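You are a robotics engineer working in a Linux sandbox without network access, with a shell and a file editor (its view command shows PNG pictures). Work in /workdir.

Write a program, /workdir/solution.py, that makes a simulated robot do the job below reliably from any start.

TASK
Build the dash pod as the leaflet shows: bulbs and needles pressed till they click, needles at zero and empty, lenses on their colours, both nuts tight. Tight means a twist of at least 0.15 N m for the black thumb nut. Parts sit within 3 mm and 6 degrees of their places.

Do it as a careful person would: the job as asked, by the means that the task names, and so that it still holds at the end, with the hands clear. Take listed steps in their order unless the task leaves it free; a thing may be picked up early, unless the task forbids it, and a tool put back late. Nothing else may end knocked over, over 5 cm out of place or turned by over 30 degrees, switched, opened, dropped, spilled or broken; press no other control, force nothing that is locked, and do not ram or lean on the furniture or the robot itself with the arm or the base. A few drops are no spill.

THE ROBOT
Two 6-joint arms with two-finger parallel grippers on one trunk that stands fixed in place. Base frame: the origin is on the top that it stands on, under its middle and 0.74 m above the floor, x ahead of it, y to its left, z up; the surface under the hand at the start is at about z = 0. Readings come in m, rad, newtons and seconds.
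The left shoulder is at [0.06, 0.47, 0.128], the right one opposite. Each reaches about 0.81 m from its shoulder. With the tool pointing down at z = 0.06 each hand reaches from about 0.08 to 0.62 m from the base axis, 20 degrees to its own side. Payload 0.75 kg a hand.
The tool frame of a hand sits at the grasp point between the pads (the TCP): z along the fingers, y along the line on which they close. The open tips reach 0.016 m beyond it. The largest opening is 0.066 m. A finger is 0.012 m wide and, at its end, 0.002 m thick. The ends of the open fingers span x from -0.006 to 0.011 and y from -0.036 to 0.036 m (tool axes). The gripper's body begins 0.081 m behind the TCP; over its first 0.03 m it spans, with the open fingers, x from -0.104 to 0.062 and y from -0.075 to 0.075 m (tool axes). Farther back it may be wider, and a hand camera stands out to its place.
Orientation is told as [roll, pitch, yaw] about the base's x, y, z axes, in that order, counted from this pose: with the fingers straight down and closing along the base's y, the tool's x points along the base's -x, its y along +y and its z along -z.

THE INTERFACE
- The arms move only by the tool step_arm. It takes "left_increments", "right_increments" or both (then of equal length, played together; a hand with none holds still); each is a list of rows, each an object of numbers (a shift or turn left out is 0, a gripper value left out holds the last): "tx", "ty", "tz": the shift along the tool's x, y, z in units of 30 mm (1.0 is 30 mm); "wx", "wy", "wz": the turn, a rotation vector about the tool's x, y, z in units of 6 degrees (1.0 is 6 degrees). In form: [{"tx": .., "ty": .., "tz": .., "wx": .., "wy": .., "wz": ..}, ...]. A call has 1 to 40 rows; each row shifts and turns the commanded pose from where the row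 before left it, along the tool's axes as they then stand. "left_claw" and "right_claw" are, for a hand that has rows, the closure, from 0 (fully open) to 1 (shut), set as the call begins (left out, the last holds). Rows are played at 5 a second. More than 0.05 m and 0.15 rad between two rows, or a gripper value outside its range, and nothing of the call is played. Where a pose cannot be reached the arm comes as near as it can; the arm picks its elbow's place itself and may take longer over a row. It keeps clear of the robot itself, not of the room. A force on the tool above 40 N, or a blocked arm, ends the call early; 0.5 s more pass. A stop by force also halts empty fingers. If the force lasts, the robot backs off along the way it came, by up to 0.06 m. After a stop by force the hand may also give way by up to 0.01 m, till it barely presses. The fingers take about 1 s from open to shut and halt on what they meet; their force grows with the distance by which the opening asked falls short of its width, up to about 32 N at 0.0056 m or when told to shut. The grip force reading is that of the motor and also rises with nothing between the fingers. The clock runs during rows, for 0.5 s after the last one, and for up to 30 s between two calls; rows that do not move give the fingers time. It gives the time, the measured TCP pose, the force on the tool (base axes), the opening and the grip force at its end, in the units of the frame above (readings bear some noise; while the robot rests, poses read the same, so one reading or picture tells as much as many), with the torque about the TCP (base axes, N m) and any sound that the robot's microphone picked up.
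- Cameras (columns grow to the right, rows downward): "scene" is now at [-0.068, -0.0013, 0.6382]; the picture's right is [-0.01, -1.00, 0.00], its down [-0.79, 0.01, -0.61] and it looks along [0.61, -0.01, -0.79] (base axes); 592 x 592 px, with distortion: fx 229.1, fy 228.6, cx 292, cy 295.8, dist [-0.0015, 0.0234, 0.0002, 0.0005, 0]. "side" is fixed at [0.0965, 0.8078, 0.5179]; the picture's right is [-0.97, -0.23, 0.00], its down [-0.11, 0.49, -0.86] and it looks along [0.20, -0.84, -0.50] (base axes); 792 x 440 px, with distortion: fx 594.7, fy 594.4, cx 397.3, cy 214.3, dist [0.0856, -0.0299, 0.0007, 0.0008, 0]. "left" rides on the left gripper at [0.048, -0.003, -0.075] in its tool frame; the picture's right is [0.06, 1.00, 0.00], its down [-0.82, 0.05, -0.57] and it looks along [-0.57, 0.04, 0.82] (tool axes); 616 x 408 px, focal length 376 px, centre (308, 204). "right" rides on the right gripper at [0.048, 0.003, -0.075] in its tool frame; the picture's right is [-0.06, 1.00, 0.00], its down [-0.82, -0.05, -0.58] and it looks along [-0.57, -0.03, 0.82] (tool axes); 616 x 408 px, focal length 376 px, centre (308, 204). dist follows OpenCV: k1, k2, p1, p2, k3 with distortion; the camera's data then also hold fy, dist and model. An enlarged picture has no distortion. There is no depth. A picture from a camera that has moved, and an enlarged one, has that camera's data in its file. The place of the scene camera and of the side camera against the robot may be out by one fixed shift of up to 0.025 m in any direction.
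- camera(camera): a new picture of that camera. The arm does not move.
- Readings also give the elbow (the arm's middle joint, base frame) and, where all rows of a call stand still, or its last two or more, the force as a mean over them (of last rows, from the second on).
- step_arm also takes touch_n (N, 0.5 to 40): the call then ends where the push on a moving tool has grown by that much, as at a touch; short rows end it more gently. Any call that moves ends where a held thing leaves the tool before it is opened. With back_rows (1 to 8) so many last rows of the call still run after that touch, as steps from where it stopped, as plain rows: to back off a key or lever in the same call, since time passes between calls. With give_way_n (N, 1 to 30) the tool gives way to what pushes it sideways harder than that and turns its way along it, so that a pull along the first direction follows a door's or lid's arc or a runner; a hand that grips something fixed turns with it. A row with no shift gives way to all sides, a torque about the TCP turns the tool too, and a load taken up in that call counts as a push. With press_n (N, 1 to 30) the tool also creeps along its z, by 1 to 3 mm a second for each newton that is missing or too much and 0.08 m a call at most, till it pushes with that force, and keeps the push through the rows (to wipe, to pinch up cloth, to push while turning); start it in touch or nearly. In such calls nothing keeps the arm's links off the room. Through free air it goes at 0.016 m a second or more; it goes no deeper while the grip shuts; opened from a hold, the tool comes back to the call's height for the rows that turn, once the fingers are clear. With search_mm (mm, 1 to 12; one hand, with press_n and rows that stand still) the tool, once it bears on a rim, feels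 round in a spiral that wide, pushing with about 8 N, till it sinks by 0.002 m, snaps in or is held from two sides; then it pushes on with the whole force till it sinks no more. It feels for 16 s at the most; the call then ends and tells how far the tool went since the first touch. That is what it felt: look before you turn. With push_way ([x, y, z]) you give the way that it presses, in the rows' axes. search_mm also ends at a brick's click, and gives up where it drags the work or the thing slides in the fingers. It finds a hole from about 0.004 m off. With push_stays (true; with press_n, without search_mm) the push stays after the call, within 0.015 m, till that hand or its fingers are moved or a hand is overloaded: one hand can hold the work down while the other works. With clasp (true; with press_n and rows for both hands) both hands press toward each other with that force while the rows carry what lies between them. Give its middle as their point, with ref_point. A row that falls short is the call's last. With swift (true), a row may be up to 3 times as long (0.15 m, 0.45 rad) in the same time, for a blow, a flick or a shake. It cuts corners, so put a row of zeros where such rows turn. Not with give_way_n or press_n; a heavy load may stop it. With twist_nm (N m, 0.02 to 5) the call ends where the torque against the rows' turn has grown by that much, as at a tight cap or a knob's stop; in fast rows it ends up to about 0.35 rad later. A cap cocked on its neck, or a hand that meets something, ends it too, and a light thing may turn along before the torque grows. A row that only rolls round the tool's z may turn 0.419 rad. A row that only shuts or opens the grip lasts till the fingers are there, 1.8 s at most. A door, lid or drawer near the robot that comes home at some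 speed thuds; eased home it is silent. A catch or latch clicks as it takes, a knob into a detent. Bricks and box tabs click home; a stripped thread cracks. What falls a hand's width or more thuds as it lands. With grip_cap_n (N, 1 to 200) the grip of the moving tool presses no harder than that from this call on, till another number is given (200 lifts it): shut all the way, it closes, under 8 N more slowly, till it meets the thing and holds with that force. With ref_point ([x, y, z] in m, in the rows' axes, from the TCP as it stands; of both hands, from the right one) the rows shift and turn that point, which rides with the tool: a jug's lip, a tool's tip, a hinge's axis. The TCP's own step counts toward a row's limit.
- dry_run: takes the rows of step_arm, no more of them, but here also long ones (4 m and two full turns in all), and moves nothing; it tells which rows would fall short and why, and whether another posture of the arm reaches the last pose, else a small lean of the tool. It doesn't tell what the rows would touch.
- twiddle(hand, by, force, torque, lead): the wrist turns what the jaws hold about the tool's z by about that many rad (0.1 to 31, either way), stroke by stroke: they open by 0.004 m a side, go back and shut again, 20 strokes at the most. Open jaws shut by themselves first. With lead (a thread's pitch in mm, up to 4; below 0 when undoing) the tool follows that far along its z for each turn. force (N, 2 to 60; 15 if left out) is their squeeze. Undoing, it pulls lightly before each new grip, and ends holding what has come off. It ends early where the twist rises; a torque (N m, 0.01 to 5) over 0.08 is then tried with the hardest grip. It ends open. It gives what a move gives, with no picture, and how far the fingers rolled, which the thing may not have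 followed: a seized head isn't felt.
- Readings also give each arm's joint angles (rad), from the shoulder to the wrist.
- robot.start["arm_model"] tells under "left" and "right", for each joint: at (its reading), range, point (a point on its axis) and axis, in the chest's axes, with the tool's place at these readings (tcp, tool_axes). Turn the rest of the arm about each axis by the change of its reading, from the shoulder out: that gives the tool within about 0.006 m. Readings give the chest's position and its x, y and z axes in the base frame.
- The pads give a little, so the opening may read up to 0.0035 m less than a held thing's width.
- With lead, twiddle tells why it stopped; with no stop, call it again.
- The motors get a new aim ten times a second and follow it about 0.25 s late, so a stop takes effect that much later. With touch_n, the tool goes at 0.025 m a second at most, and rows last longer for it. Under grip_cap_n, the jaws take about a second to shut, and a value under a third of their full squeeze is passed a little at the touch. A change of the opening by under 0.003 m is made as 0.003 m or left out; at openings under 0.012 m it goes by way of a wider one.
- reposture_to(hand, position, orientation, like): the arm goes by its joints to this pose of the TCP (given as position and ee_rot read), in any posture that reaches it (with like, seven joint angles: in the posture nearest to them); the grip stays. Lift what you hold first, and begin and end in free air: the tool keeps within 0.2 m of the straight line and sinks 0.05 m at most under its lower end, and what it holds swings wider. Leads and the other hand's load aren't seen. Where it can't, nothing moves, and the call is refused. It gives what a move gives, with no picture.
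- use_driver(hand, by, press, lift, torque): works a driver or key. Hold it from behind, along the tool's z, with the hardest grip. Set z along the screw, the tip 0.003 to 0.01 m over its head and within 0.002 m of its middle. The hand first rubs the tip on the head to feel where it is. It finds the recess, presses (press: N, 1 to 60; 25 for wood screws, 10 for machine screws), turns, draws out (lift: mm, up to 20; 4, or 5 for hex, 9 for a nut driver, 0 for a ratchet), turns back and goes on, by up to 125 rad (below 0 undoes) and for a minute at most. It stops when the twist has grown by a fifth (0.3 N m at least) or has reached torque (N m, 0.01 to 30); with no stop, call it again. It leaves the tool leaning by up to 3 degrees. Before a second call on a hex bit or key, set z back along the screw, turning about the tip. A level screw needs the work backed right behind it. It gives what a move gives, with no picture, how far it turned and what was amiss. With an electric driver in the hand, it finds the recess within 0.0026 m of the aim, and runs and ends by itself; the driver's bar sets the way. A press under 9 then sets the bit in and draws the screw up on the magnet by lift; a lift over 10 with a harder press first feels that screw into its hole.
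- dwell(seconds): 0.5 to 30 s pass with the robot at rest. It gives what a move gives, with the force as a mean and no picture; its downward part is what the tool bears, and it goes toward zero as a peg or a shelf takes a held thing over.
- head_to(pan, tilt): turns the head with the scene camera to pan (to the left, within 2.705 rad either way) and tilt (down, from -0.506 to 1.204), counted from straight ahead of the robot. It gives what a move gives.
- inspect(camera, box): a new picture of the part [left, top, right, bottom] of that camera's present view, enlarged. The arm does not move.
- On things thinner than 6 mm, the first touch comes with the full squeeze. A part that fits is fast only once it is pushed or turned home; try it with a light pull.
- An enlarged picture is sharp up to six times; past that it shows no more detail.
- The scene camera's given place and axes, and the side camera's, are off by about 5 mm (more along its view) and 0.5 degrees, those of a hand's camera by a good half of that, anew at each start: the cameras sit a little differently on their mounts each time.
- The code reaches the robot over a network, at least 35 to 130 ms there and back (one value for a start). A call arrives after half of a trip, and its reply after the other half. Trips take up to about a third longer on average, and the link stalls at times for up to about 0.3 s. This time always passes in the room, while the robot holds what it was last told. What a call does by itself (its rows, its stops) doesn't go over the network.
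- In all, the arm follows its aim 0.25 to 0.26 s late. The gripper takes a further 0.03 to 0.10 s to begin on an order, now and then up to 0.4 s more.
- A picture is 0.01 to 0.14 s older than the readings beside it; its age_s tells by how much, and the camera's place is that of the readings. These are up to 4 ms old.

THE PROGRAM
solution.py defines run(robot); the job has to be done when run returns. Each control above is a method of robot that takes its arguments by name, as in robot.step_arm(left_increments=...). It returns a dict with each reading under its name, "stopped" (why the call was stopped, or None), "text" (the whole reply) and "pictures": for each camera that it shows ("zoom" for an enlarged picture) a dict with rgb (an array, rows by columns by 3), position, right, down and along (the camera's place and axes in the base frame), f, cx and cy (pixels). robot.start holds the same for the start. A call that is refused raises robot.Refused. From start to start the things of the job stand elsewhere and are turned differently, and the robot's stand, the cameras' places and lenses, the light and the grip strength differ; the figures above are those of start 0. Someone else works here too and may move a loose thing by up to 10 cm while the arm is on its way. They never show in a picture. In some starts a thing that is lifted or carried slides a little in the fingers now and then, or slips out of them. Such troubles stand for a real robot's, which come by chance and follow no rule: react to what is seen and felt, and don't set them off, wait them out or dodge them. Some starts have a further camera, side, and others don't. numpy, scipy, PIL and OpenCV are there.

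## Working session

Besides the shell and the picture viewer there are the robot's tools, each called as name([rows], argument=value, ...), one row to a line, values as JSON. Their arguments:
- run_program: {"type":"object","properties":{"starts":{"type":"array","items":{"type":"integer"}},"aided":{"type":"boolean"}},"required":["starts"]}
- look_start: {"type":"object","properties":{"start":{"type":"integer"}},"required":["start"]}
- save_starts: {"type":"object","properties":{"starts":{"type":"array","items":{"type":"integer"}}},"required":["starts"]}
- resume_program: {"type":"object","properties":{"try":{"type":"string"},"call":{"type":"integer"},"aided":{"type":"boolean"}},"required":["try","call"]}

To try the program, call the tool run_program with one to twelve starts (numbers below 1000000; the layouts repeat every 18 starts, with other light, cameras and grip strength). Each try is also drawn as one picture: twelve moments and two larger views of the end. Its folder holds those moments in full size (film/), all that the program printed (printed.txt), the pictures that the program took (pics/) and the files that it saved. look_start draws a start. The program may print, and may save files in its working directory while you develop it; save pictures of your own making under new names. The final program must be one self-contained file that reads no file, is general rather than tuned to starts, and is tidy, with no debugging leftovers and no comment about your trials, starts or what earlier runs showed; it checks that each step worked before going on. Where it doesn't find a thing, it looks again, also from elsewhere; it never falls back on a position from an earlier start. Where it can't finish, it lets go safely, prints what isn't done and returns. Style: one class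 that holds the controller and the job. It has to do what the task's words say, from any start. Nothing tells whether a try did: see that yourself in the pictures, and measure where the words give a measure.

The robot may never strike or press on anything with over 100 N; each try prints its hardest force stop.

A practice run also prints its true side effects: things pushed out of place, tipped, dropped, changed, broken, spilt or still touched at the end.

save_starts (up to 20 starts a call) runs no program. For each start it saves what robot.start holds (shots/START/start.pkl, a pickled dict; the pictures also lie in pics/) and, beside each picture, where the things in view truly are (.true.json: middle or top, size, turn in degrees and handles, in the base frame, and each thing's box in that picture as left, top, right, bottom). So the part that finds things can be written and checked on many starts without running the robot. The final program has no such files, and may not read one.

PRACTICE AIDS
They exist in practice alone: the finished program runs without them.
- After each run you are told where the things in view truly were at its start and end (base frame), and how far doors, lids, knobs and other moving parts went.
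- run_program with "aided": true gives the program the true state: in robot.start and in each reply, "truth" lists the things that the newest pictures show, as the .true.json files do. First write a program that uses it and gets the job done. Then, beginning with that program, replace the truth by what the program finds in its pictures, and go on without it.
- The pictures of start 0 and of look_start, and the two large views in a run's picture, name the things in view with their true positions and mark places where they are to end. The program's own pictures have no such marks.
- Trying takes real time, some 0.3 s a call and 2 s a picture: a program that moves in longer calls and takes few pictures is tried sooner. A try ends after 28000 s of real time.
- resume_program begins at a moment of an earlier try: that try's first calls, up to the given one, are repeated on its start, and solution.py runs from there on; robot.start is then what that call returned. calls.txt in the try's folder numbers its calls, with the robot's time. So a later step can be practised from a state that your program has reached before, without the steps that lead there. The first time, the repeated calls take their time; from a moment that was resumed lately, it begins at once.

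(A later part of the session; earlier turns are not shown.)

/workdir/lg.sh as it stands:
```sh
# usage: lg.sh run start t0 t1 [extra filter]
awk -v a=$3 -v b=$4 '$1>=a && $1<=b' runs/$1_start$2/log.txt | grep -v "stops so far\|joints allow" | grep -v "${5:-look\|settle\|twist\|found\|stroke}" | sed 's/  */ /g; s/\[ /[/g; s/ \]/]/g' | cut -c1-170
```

run_program(starts=[157,158,159,160,162,163,164,165,166,167,168,169], aided=true)

```text
start 157: the program ran to its end; ended at 1823 s after 1042 calls; force stops 0; side effects: none; picture: runs/053_start157/film.png
truly, at the start (base frame, m): green lamp lens middle [0.302, 0.217, 0.027], turned -67.0 degrees; blue lamp lens middle [0.315, 0.1, 0.027], turned -90.0 degrees; red lamp lens middle [0.315, 0.256, 0.027], turned -90.0 degrees; orange lamp lens middle [0.315, 0.152, 0.027], turned -90.0 degrees; speedometer middle [0.432, 0.114, 0.027], turned -81.0 degrees; fuel gauge middle [0.384, 0.263, 0.027], turned 145.0 degrees; dash pod cover middle [0.493, -0.369, 0.031], turned 9.0 degrees; dash bulb middle [0.278, 0.261, 0.018], turned 9.0 degrees; dash bulb middle [0.25, 0.205, 0.025], turned -90.0 degrees; dash bulb middle [0.25, 0.165, 0.025], turned -90.0 degrees; dash bulb middle [0.2, 0.107, 0.009], turned 153.0 degrees; dash bulb middle [0.193, 0.086, 0.006], turned 150.0 degrees; long needle middle [0.193, -0.189, 0.005], turned -7.0 degrees; short needle middle [0.285, -0.252, 0.017], turned 112.0 degrees; black thumb nut middle [0.192, -0.326, 0.012], turned 96.0 degrees; black thumb nut middle [0.323, -0.446, 0.007], turned 3.0 degrees
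truly, at the end (base frame, m): green lamp lens middle [0.323, -0.009, 0.041], turned -3.0 degrees; blue lamp lens middle [0.322, -0.043, 0.041], turned 133.0 degrees; red lamp lens middle [0.322, -0.077, 0.041], turned 20.0 degrees; orange lamp lens middle [0.322, -0.111, 0.041], turned 2.0 degrees; speedometer middle [0.376, -0.031, 0.041], turned -90.0 degrees; fuel gauge middle [0.381, -0.113, 0.041], turned -89.0 degrees; dash pod cover middle [0.36, -0.06, 0.06], turned -90.0 degrees; dash bulb middle [0.323, -0.077, 0.039], turned 168.0 degrees; dash bulb middle [0.356, -0.077, 0.039], turned 4.0 degrees; dash bulb middle [0.322, -0.111, 0.039], turned -179.0 degrees; dash bulb middle [0.323, -0.009, 0.039], turned -166.0 degrees; dash bulb middle [0.323, -0.043, 0.039], turned -33.0 degrees; long needle middle [0.37, -0.028, 0.055], turned -90.0 degrees; short needle middle [0.381, -0.106, 0.055], turned -90.0 degrees; black thumb nut middle [0.376, 0.036, 0.072], turned -13.0 degrees; black thumb nut middle [0.375, -0.156, 0.072], turned 44.0 degrees
The dash pod is built.

start 158: the program ran to its end; ended at 1495 s after 917 calls; force stops 0; side effects: none; picture: runs/053_start158/film.png
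truly, at the start (base frame, m): green lamp lens middle [0.354, 0.287, 0.027], turned 98.0 degrees; blue lamp lens middle [0.315, 0.15, 0.027], turned -90.0 degrees; red lamp lens middle [0.394, 0.306, 0.027], turned -157.0 degrees; orange lamp lens middle [0.304, 0.211, 0.027], turned 138.0 degrees; speedometer middle [0.395, 0.186, 0.027], turned 20.0 degrees; fuel gauge middle [0.45, 0.295, 0.027], turned 80.0 degrees; dash pod cover middle [0.411, -0.248, 0.034], turned -90.0 degrees; dash bulb middle [0.217, 0.36, 0.006], turned 65.0 degrees; dash bulb middle [0.25, 0.255, 0.025], turned -90.0 degrees; dash bulb middle [0.25, 0.215, 0.025], turned -90.0 degrees; dash bulb middle [0.25, 0.175, 0.025], turned -90.0 degrees; dash bulb middle [0.217, 0.091, 0.018], turned -2.0 degrees; long needle middle [0.249, -0.174, 0.017], turned -90.0 degrees; short needle middle [0.278, -0.217, 0.017], turned 131.0 degrees; black thumb nut middle [0.214, -0.283, 0.019], turned -83.0 degrees; black thumb nut middle [0.326, -0.35, 0.019], turned -153.0 degrees
truly, at the end (base frame, m): green lamp lens middle [0.323, 0.041, 0.041], turned 118.0 degrees; blue lamp lens middle [0.323, 0.007, 0.041], turned -28.0 degrees; red lamp lens middle [0.323, -0.027, 0.041], turned -142.0 degrees; orange lamp lens middle [0.323, -0.061, 0.041], turned -71.0 degrees; speedometer middle [0.376, 0.019, 0.041], turned -90.0 degrees; fuel gauge middle [0.381, -0.064, 0.041], turned -90.0 degrees; dash pod cover middle [0.361, -0.011, 0.06], turned -90.0 degrees; dash bulb middle [0.323, 0.041, 0.039], turned 50.0 degrees; dash bulb middle [0.323, -0.027, 0.039], turned 105.0 degrees; dash bulb middle [0.323, -0.061, 0.039], turned -139.0 degrees; dash bulb middle [0.356, -0.027, 0.039],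 turned 11.0 degrees; dash bulb middle [0.323, 0.007, 0.039], turned -174.0 degrees; long needle middle [0.37, 0.021, 0.055], turned -90.0 degrees; short needle middle [0.381, -0.057, 0.055], turned -90.0 degrees; black thumb nut middle [0.375, -0.107, 0.072], turned 175.0 degrees; black thumb nut middle [0.377, 0.085, 0.072], turned 27.0 degrees
The dash pod is built.

start 159: the program ran to its end; ended at 1544 s after 946 calls; force stops 0; side effects: none; picture: runs/053_start159/film.png
truly, at the start (base frame, m): green lamp lens middle [0.357, 0.332, 0.027], turned -41.0 degrees; blue lamp lens middle [0.265, 0.2, 0.027], turned -90.0 degrees; red lamp lens middle [0.317, 0.356, 0.027], turned 179.0 degrees; orange lamp lens middle [0.265, 0.252, 0.027], turned -90.0 degrees; speedometer middle [0.36, 0.233, 0.027], turned -90.0 degrees; fuel gauge middle [0.428, 0.404, 0.022], turned -79.0 degrees; dash pod cover middle [0.361, -0.198, 0.034], turned -90.0 degrees; dash bulb middle [0.211, 0.368, 0.018], turned 57.0 degrees; dash bulb middle [0.2, 0.305, 0.025], turned -90.0 degrees; dash bulb middle [0.2, 0.265, 0.025], turned -90.0 degrees; dash bulb middle [0.175, 0.228, 0.018], turned 74.0 degrees; dash bulb middle [0.192, 0.139, 0.018], turned -77.0 degrees; long needle middle [0.206, -0.109, 0.017], turned 22.0 degrees; short needle middle [0.205, -0.181, 0.017], turned -90.0 degrees; black thumb nut middle [0.167, -0.256, 0.019], turned -29.0 degrees; black thumb nut middle [0.255, -0.218, 0.019], turned 32.0 degrees
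truly, at the end (base frame, m): green lamp lens middle [0.273, 0.091, 0.041], turned -47.0 degrees; blue lamp lens middle [0.272, 0.057, 0.041], turned -74.0 degrees; red lamp lens middle [0.272, 0.023, 0.041], turned -152.0 degrees; orange lamp lens middle [0.272, -0.011, 0.041], turned 148.0 degrees; speedometer middle [0.326, 0.068, 0.041], turned -90.0 degrees; fuel gauge middle [0.331, -0.014, 0.041], turned -90.0 degrees; dash pod cover middle [0.31, 0.039, 0.06], turned -90.0 degrees; dash bulb middle [0.272, 0.091, 0.039], turned -120.0 degrees; dash bulb middle [0.305, 0.023, 0.039], turned 106.0 degrees; dash bulb middle [0.272, -0.011, 0.039], turned 145.0 degrees; dash bulb middle [0.272, 0.057, 0.039], turned 14.0 degrees; dash bulb middle [0.272, 0.023, 0.039], turned -165.0 degrees; long needle middle [0.32, 0.071, 0.055], turned -90.0 degrees; short needle middle [0.331, -0.006, 0.055], turned -90.0 degrees; black thumb nut middle [0.325, -0.056, 0.072], turned 53.0 degrees; black thumb nut middle [0.326, 0.136, 0.072], turned -33.0 degrees
Trouble: the bulb has slid in the hand
The dash pod is built.

start 160: the program ran to its end; ended at 1806 s after 1095 calls; force stops 0; side effects: none; picture: runs/053_start160/film.png
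truly, at the start (base frame, m): green lamp lens middle [0.294, 0.193, 0.027], turned -132.0 degrees; blue lamp lens middle [0.303, 0.116, 0.027], turned 20.0 degrees; red lamp lens middle [0.349, 0.289, 0.027], turned 32.0 degrees; orange lamp lens middle [0.315, 0.152, 0.027], turned -90.0 degrees; speedometer middle [0.41, 0.133, 0.027], turned -90.0 degrees; fuel gauge middle [0.37, 0.234, 0.027], turned 163.0 degrees; dash pod cover middle [0.411, -0.298, 0.034], turned -90.0 degrees; dash bulb middle [0.236, 0.309, 0.006], turned 82.0 degrees; dash bulb middle [0.25, 0.205, 0.025], turned -90.0 degrees; dash bulb middle [0.226, 0.134, 0.018], turned -42.0 degrees; dash bulb middle [0.25, 0.125, 0.025], turned -90.0 degrees; dash bulb middle [0.25, 0.085, 0.025], turned -90.0 degrees; long needle middle [0.249, -0.21, 0.017], turned 60.0 degrees; short needle middle [0.244, -0.296, 0.017], turned -140.0 degrees; black thumb nut middle [0.241, -0.38, 0.019], turned 34.0 degrees; black thumb nut middle [0.319, -0.403, 0.019], turned 50.0 degrees
truly, at the end (base frame, m): green lamp lens middle [0.322, -0.009, 0.041], turned -104.0 degrees; blue lamp lens middle [0.323, -0.043, 0.041], turned 57.0 degrees; red lamp lens middle [0.322, -0.076, 0.041], turned 137.0 degrees; orange lamp lens middle [0.322, -0.111, 0.041], turned 10.0 degrees; speedometer middle [0.376, -0.032, 0.041], turned -90.0 degrees; fuel gauge middle [0.38, -0.113, 0.041], turned -90.0 degrees; dash pod cover middle [0.36, -0.06, 0.06], turned -91.0 degrees; dash bulb middle [0.355, -0.077, 0.039], turned 167.0 degrees; dash bulb middle [0.323, -0.009, 0.039], turned 133.0 degrees; dash bulb middle [0.322, -0.077, 0.039], turned -166.0 degrees; dash bulb middle [0.322, -0.111, 0.039],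 turned 176.0 degrees; long needle middle [0.37, -0.029, 0.055], turned -90.0 degrees; short needle middle [0.381, -0.106, 0.055], turned -90.0 degrees; black thumb nut middle [0.375, -0.156, 0.072], turned -82.0 degrees; black thumb nut middle [0.376, 0.036, 0.072], turned -120.0 degrees
Trouble: the fuel gauge does not go into its seat
The dash pod is built.

start 162: the program ran to its end; ended at 1582 s after 954 calls; force stops 0; side effects: none; picture: runs/053_start162/film.png
truly, at the start (base frame, m): green lamp lens middle [0.337, 0.254, 0.027], turned -94.0 degrees; blue lamp lens middle [0.315, 0.15, 0.027], turned -90.0 degrees; red lamp lens middle [0.383, 0.328, 0.027], turned 93.0 degrees; orange lamp lens middle [0.315, 0.202, 0.027], turned -90.0 degrees; speedometer middle [0.41, 0.183, 0.027], turned -90.0 degrees; fuel gauge middle [0.457, 0.352, 0.023], turned -56.0 degrees; dash pod cover middle [0.411, -0.248, 0.034], turned -90.0 degrees; dash bulb middle [0.275, 0.292, 0.018], turned 176.0 degrees; dash bulb middle [0.196, 0.265, 0.012], turned 180.0 degrees; dash bulb middle [0.25, 0.215, 0.025], turned -90.0 degrees; dash bulb middle [0.223, 0.147, 0.018], turned 2.0 degrees; dash bulb middle [0.216, 0.093, 0.018], turned 51.0 degrees; long needle middle [0.236, -0.131, 0.017], turned 52.0 degrees; short needle middle [0.255, -0.231, 0.017], turned -90.0 degrees; black thumb nut middle [0.25, -0.285, 0.019], turned -90.0 degrees; black thumb nut middle [0.301, -0.282, 0.019], turned 83.0 degrees
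truly, at the end (base frame, m): green lamp lens middle [0.323, 0.041, 0.041], turned 78.0 degrees; blue lamp lens middle [0.322, 0.007, 0.041], turned -24.0 degrees; red lamp lens middle [0.322, -0.027, 0.041], turned 162.0 degrees; orange lamp lens middle [0.322, -0.061, 0.041], turned 93.0 degrees; speedometer middle [0.375, 0.019, 0.041], turned -90.0 degrees; fuel gauge middle [0.381, -0.063, 0.041], turned -90.0 degrees; dash pod cover middle [0.36, -0.011, 0.06], turned -90.0 degrees; dash bulb middle [0.355, -0.027, 0.039], turned 164.0 degrees; dash bulb middle [0.322, 0.007, 0.039], turned -135.0 degrees; dash bulb middle [0.322, -0.061, 0.039], turned -164.0 degrees; dash bulb middle [0.322, 0.041, 0.039], turned 61.0 degrees; dash bulb middle [0.322, -0.027, 0.039], turned -168.0 degrees; long needle middle [0.369, 0.022, 0.055], turned -90.0 degrees; short needle middle [0.381, -0.056, 0.055], turned -90.0 degrees; black thumb nut middle [0.375, -0.106, 0.072], turned 156.0 degrees; black thumb nut middle [0.375, 0.086, 0.072], turned 101.0 degrees
Trouble: the bulb has slid in the hand
The dash pod is built.

start 163: the program ran to its end; ended at 1820 s after 1094 calls; force stops 0; side effects: none; picture: runs/053_start163/film.png
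truly, at the start (base frame, m): green lamp lens middle [0.326, 0.201, 0.027], turned -123.0 degrees; blue lamp lens middle [0.315, 0.1, 0.027], turned -90.0 degrees; red lamp lens middle [0.328, 0.308, 0.015], turned -135.0 degrees; orange lamp lens middle [0.315, 0.152, 0.027], turned -90.0 degrees; speedometer middle [0.44, 0.111, 0.027], turned -140.0 degrees; fuel gauge middle [0.404, 0.311, 0.021], turned -109.0 degrees; dash pod cover middle [0.411, -0.298, 0.034], turned -90.0 degrees; dash bulb middle [0.19, 0.235, 0.006], turned 162.0 degrees; dash bulb middle [0.224, 0.219, 0.018], turned -82.0 degrees; dash bulb middle [0.22, 0.155, 0.018], turned 167.0 degrees; dash bulb middle [0.194, 0.12, 0.006], turned 147.0 degrees; dash bulb middle [0.235, 0.066, 0.018], turned -105.0 degrees; long needle middle [0.217, -0.179, 0.017], turned 140.0 degrees; short needle middle [0.251, -0.283, 0.017], turned -177.0 degrees; black thumb nut middle [0.251, -0.397, 0.019], turned 119.0 degrees; black thumb nut middle [0.326, -0.4, 0.019], turned -128.0 degrees
truly, at the end (base frame, m): green lamp lens middle [0.323, -0.009, 0.041], turned -106.0 degrees; blue lamp lens middle [0.323, -0.043, 0.041], turned -169.0 degrees; red lamp lens middle [0.323, -0.078, 0.041], turned -36.0 degrees; orange lamp lens middle [0.322, -0.112, 0.041], turned 37.0 degrees; speedometer middle [0.375, -0.032, 0.041], turned -90.0 degrees; fuel gauge middle [0.382, -0.113, 0.041], turned -90.0 degrees; dash pod cover middle [0.361, -0.06, 0.06], turned -90.0 degrees; dash bulb middle [0.322, -0.111, 0.039], turned 135.0 degrees; dash bulb middle [0.323, -0.077, 0.039], turned -165.0 degrees; dash bulb middle [0.356, -0.077, 0.039], turned -86.0 degrees; dash bulb middle [0.323, -0.009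, 0.039], turned 150.0 degrees; dash bulb middle [0.323, -0.043, 0.039], turned 150.0 degrees; long needle middle [0.369, -0.029, 0.055], turned -90.0 degrees; short needle middle [0.382, -0.106, 0.055], turned -90.0 degrees; black thumb nut middle [0.375, -0.156, 0.072], turned 21.0 degrees; black thumb nut middle [0.376, 0.036, 0.072], turned -129.0 degrees
Trouble: something is in the way of the left hand
Trouble: the fuel gauge does not go into its seat
The dash pod is built.

start 164: the program ran to its end; ended at 1757 s after 1059 calls; force stops 0; side effects: none; picture: runs/053_start164/film.png
truly, at the start (base frame, m): green lamp lens middle [0.361, 0.221, 0.027], turned 21.0 degrees; blue lamp lens middle [0.295, 0.082, 0.027], turned -2.0 degrees; red lamp lens middle [0.29, 0.251, 0.027], turned -5.0 degrees; orange lamp lens middle [0.33, 0.178, 0.027], turned -50.0 degrees; speedometer middle [0.426, 0.112, 0.027], turned 89.0 degrees; fuel gauge middle [0.446, 0.194, 0.027], turned -134.0 degrees; dash pod cover middle [0.411, -0.298, 0.034], turned -90.0 degrees; dash bulb middle [0.246, 0.277, 0.018], turned 8.0 degrees; dash bulb middle [0.229, 0.205, 0.018], turned 13.0 degrees; dash bulb middle [0.213, 0.13, 0.018], turned 27.0 degrees; dash bulb middle [0.145, 0.2, 0.006], turned -34.0 degrees; dash bulb middle [0.236, 0.043, 0.018], turned 123.0 degrees; long needle middle [0.211, -0.144, 0.017], turned -142.0 degrees; short needle middle [0.26, -0.225, 0.017], turned -48.0 degrees; black thumb nut middle [0.228, -0.321, 0.019], turned 35.0 degrees; black thumb nut middle [0.321, -0.301, 0.019], turned -50.0 degrees
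truly, at the end (base frame, m): green lamp lens middle [0.323, -0.009, 0.041], turned 151.0 degrees; blue lamp lens middle [0.323, -0.043, 0.041], turned 45.0 degrees; red lamp lens middle [0.323, -0.077, 0.041], turned 118.0 degrees; orange lamp lens middle [0.322, -0.111, 0.041], turned 54.0 degrees; speedometer middle [0.376, -0.031, 0.041], turned -90.0 degrees; fuel gauge middle [0.381, -0.113, 0.041], turned -90.0 degrees; dash pod cover middle [0.361, -0.06, 0.06], turned -90.0 degrees; dash bulb middle [0.323, -0.043, 0.039], turned -165.0 degrees; dash bulb middle [0.323, -0.009, 0.039], turned 134.0 degrees; dash bulb middle [0.323, -0.111, 0.039], turned 57.0 degrees; dash bulb middle [0.323, -0.077, 0.039], turned 45.0 degrees; dash bulb middle [0.356, -0.077, 0.039], turned 178.0 degrees; long needle middle [0.37, -0.029, 0.055], turned -90.0 degrees; short needle middle [0.381, -0.106, 0.055], turned -90.0 degrees; black thumb nut middle [0.375, -0.156, 0.072], turned 117.0 degrees; black thumb nut middle [0.376, 0.036, 0.072], turned 29.0 degrees
Trouble: the bulb has slid in the hand
Trouble: the bulb has slid in the hand
The dash pod is built.

start 165: the program ran to its end; ended at 1620 s after 1020 calls; force stops 0; side effects: none; picture: runs/053_start165/film.png
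truly, at the start (base frame, m): green lamp lens middle [0.345, 0.353, 0.027], turned -5.0 degrees; blue lamp lens middle [0.311, 0.24, 0.027], turned 26.0 degrees; red lamp lens middle [0.307, 0.466, 0.01], turned 2.0 degrees; orange lamp lens middle [0.315, 0.302, 0.027], turned -90.0 degrees; speedometer middle [0.41, 0.283, 0.027], turned -90.0 degrees; fuel gauge middle [0.403, 0.435, 0.027], turned -60.0 degrees; dash pod cover middle [0.447, -0.243, 0.031], turned 4.0 degrees; dash bulb middle [0.256, 0.428, 0.018], turned -86.0 degrees; dash bulb middle [0.201, 0.314, 0.006], turned -154.0 degrees; dash bulb middle [0.215, 0.265, 0.018], turned 45.0 degrees; dash bulb middle [0.25, 0.275, 0.025], turned -90.0 degrees; dash bulb middle [0.224, 0.207, 0.018], turned -23.0 degrees; long needle middle [0.171, 0.017, 0.005], turned -56.0 degrees; short needle middle [0.255, -0.069, 0.017], turned -150.0 degrees; black thumb nut middle [0.255, -0.205, 0.019], turned 11.0 degrees; black thumb nut middle [0.309, -0.183, 0.019], turned -175.0 degrees
truly, at the end (base frame, m): green lamp lens middle [0.323, 0.14, 0.041], turned 44.0 degrees; blue lamp lens middle [0.323, 0.107, 0.041], turned 172.0 degrees; red lamp lens middle [0.323, 0.072, 0.041], turned -90.0 degrees; orange lamp lens middle [0.323, 0.038, 0.041], turned -62.0 degrees; speedometer middle [0.376, 0.118, 0.041], turned -90.0 degrees; fuel gauge middle [0.382, 0.036, 0.041], turned -90.0 degrees; dash pod cover middle [0.36, 0.09, 0.06], turned -90.0 degrees; dash bulb middle [0.323, 0.106, 0.039], turned -166.0 degrees; dash bulb middle [0.323, 0.14, 0.039], turned 134.0 degrees; dash bulb middle [0.322, 0.072, 0.039], turned 166.0 degrees; dash bulb middle [0.322, 0.038, 0.039], turned 87.0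 degrees; dash bulb middle [0.355, 0.072, 0.039], turned 75.0 degrees; long needle middle [0.37, 0.121, 0.055], turned -90.0 degrees; short needle middle [0.382, 0.043, 0.055], turned -90.0 degrees; black thumb nut middle [0.375, -0.007, 0.072], turned -81.0 degrees; black thumb nut middle [0.376, 0.185, 0.072], turned 93.0 degrees
The dash pod is built.

start 166: the program ran to its end; ended at 1627 s after 993 calls; force stops 0; side effects: none; picture: runs/053_start166/film.png
truly, at the start (base frame, m): green lamp lens middle [0.33, 0.313, 0.027], turned 5.0 degrees; blue lamp lens middle [0.315, 0.2, 0.027], turned -90.0 degrees; red lamp lens middle [0.368, 0.413, 0.01], turned 1.0 degrees; orange lamp lens middle [0.315, 0.252, 0.027], turned -90.0 degrees; speedometer middle [0.41, 0.233, 0.027], turned -90.0 degrees; fuel gauge middle [0.448, 0.31, 0.027], turned 88.0 degrees; dash pod cover middle [0.411, -0.198, 0.034], turned -90.0 degrees; dash bulb middle [0.249, 0.383, 0.018], turned 1.0 degrees; dash bulb middle [0.219, 0.318, 0.018], turned 15.0 degrees; dash bulb middle [0.278, 0.248, 0.018], turned -123.0 degrees; dash bulb middle [0.214, 0.267, 0.018], turned 51.0 degrees; dash bulb middle [0.213, 0.181, 0.018], turned -2.0 degrees; long needle middle [0.249, -0.124, 0.017], turned -90.0 degrees; short needle middle [0.286, -0.166, 0.017], turned -90.0 degrees; black thumb nut middle [0.259, -0.282, 0.019], turned 44.0 degrees; black thumb nut middle [0.305, -0.299, 0.019], turned -37.0 degrees
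truly, at the end (base frame, m): green lamp lens middle [0.322, 0.09, 0.041], turned -3.0 degrees; blue lamp lens middle [0.322, 0.057, 0.041], turned -39.0 degrees; red lamp lens middle [0.322, 0.022, 0.041], turned -150.0 degrees; orange lamp lens middle [0.322, -0.011, 0.041], turned 29.0 degrees; speedometer middle [0.375, 0.068, 0.041], turned -90.0 degrees; fuel gauge middle [0.381, -0.013, 0.041], turned -90.0 degrees; dash pod cover middle [0.36, 0.039, 0.06], turned -90.0 degrees; dash bulb middle [0.322, 0.022, 0.039], turned 177.0 degrees; dash bulb middle [0.322, 0.09, 0.039], turned 26.0 degrees; dash bulb middle [0.322, 0.056, 0.039], turned 10.0 degrees; dash bulb middle [0.322, -0.012, 0.039], turned 46.0 degrees; dash bulb middle [0.355, 0.022, 0.039], turned 61.0 degrees; long needle middle [0.369, 0.07, 0.055], turned -90.0 degrees; short needle middle [0.381, -0.006, 0.055], turned -91.0 degrees; black thumb nut middle [0.375, -0.057, 0.072], turned -58.0 degrees; black thumb nut middle [0.375, 0.135, 0.072], turned -138.0 degrees
Trouble: the bulb sits askew in the hand
Trouble: the nut is not where it was
The dash pod is built.

start 167: the program ran to its end; ended at 1642 s after 1001 calls; force stops 0; side effects: none; picture: runs/053_start167/film.png
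truly, at the start (base frame, m): green lamp lens middle [0.326, 0.342, 0.027], turned -165.0 degrees; blue lamp lens middle [0.258, 0.214, 0.027], turned -136.0 degrees; red lamp lens middle [0.298, 0.421, 0.01], turned -4.0 degrees; orange lamp lens middle [0.249, 0.276, 0.027], turned 51.0 degrees; speedometer middle [0.343, 0.231, 0.027], turned -172.0 degrees; fuel gauge middle [0.384, 0.362, 0.027], turned -37.0 degrees; dash pod cover middle [0.398, -0.276, 0.032], turned 176.0 degrees; dash bulb middle [0.217, 0.406, 0.006], turned -127.0 degrees; dash bulb middle [0.199, 0.363, 0.018], turned -89.0 degrees; dash bulb middle [0.167, 0.271, 0.018], turned -67.0 degrees; dash bulb middle [0.2, 0.225, 0.025], turned -90.0 degrees; dash bulb middle [0.168, 0.159, 0.018], turned 28.0 degrees; long needle middle [0.171, -0.088, 0.017], turned 118.0 degrees; short needle middle [0.216, -0.113, 0.017], turned -111.0 degrees; black thumb nut middle [0.202, -0.204, 0.019], turned -130.0 degrees; black thumb nut middle [0.255, -0.255, 0.019], turned -90.0 degrees
truly, at the end (base frame, m): green lamp lens middle [0.272, 0.09, 0.041], turned -156.0 degrees; blue lamp lens middle [0.272, 0.057, 0.041], turned -83.0 degrees; red lamp lens middle [0.272, 0.023, 0.041], turned -60.0 degrees; orange lamp lens middle [0.272, -0.012, 0.041], turned 57.0 degrees; speedometer middle [0.325, 0.068, 0.041], turned -90.0 degrees; fuel gauge middle [0.331, -0.013, 0.041], turned -91.0 degrees; dash pod cover middle [0.31, 0.039, 0.06], turned -90.0 degrees; dash bulb middle [0.305, 0.022, 0.039], turned -179.0 degrees; dash bulb middle [0.272, -0.012, 0.039], turned 77.0 degrees; dash bulb middle [0.272, 0.022, 0.039], turned -167.0 degrees; long needle middle [0.319, 0.071, 0.055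], turned -90.0 degrees; short needle middle [0.331, -0.006, 0.055], turned -91.0 degrees; black thumb nut middle [0.325, 0.135, 0.072], turned 53.0 degrees; black thumb nut middle [0.325, -0.057, 0.072], turned -26.0 degrees
Trouble: the cover sits askew in the hand
The dash pod is built.

start 168: the program ran to its end; ended at 1473 s after 931 calls; force stops 0; side effects: none; picture: runs/053_start168/film.png
truly, at the start (base frame, m): green lamp lens middle [0.383, 0.31, 0.027], turned 115.0 degrees; blue lamp lens middle [0.315, 0.2, 0.027], turned -90.0 degrees; red lamp lens middle [0.374, 0.363, 0.027], turned 79.0 degrees; orange lamp lens middle [0.315, 0.252, 0.027], turned -90.0 degrees; speedometer middle [0.42, 0.23, 0.027], turned -36.0 degrees; fuel gauge middle [0.437, 0.316, 0.027], turned 104.0 degrees; dash pod cover middle [0.411, -0.198, 0.034], turned -90.0 degrees; dash bulb middle [0.263, 0.376, 0.018], turned 1.0 degrees; dash bulb middle [0.25, 0.305, 0.025], turned -90.0 degrees; dash bulb middle [0.22, 0.285, 0.018], turned -87.0 degrees; dash bulb middle [0.25, 0.225, 0.025], turned -90.0 degrees; dash bulb middle [0.273, 0.153, 0.018], turned 10.0 degrees; long needle middle [0.255, -0.098, 0.017], turned -177.0 degrees; short needle middle [0.255, -0.181, 0.017], turned -90.0 degrees; black thumb nut middle [0.265, -0.233, 0.019], turned -69.0 degrees; black thumb nut middle [0.31, -0.227, 0.019], turned 77.0 degrees
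truly, at the end (base frame, m): green lamp lens middle [0.323, 0.091, 0.041], turned 155.0 degrees; blue lamp lens middle [0.322, 0.057, 0.041], turned -28.0 degrees; red lamp lens middle [0.322, 0.023, 0.041], turned -67.0 degrees; orange lamp lens middle [0.322, -0.011, 0.041], turned -147.0 degrees; speedometer middle [0.375, 0.069, 0.041], turned -91.0 degrees; fuel gauge middle [0.381, -0.013, 0.041], turned -91.0 degrees; dash pod cover middle [0.36, 0.04, 0.06], turned -90.0 degrees; dash bulb middle [0.322, 0.057, 0.039], turned -179.0 degrees; dash bulb middle [0.355, 0.023, 0.039], turned 1.0 degrees; dash bulb middle [0.322, 0.023, 0.039], turned 170.0 degrees; dash bulb middle [0.322, -0.011, 0.039], turned -6.0 degrees; dash bulb middle [0.322, 0.09, 0.039], turned 165.0 degrees; long needle middle [0.369, 0.072, 0.055], turned -90.0 degrees; short needle middle [0.381, -0.006, 0.055], turned -91.0 degrees; black thumb nut middle [0.375, -0.056, 0.072], turned -5.0 degrees; black thumb nut middle [0.375, 0.136, 0.072], turned -109.0 degrees
The dash pod is built.

start 169: the program ran to its end; ended at 1519 s after 943 calls; force stops 0; side effects: none; picture: runs/053_start169/film.png
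truly, at the start (base frame, m): green lamp lens middle [0.424, 0.26, 0.027], turned -6.0 degrees; blue lamp lens middle [0.315, 0.15, 0.027], turned -90.0 degrees; red lamp lens middle [0.417, 0.334, 0.027], turned -154.0 degrees; orange lamp lens middle [0.314, 0.231, 0.027], turned 79.0 degrees; speedometer middle [0.41, 0.183, 0.027], turned -90.0 degrees; fuel gauge middle [0.291, 0.337, 0.027], turned -97.0 degrees; dash pod cover middle [0.411, -0.248, 0.034], turned -90.0 degrees; dash bulb middle [0.25, 0.295, 0.025], turned -90.0 degrees; dash bulb middle [0.25, 0.255, 0.025], turned -90.0 degrees; dash bulb middle [0.25, 0.215, 0.025], turned -90.0 degrees; dash bulb middle [0.227, 0.161, 0.018], turned 8.0 degrees; dash bulb middle [0.25, 0.135, 0.025], turned -90.0 degrees; long needle middle [0.251, -0.147, 0.017], turned -171.0 degrees; short needle middle [0.288, -0.247, 0.017], turned 139.0 degrees; black thumb nut middle [0.191, -0.266, 0.012], turned 88.0 degrees; black thumb nut middle [0.321, -0.339, 0.019], turned -111.0 degrees
truly, at the end (base frame, m): green lamp lens middle [0.323, 0.041, 0.041], turned 54.0 degrees; blue lamp lens middle [0.323, 0.007, 0.041], turned -8.0 degrees; red lamp lens middle [0.323, -0.027, 0.041], turned -90.0 degrees; orange lamp lens middle [0.323, -0.062, 0.041], turned -176.0 degrees; speedometer middle [0.375, 0.019, 0.041], turned -90.0 degrees; fuel gauge middle [0.381, -0.064, 0.041], turned -90.0 degrees; dash pod cover middle [0.361, -0.011, 0.06], turned -90.0 degrees; dash bulb middle [0.323, 0.007, 0.039], turned 76.0 degrees; dash bulb middle [0.322, -0.061, 0.039], turned 49.0 degrees; dash bulb middle [0.323, -0.027, 0.039], turned -91.0 degrees; dash bulb middle [0.323, 0.041, 0.039], turned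 -164.0 degrees; dash bulb middle [0.356, -0.027, 0.039], turned 104.0 degrees; long needle middle [0.369, 0.022, 0.055], turned -90.0 degrees; short needle middle [0.381, -0.057, 0.055], turned -90.0 degrees; black thumb nut middle [0.375, -0.106, 0.072], turned -162.0 degrees; black thumb nut middle [0.376, 0.086, 0.072], turned 144.0 degrees
Trouble: the orange lens is not where it was
The dash pod is built.
```

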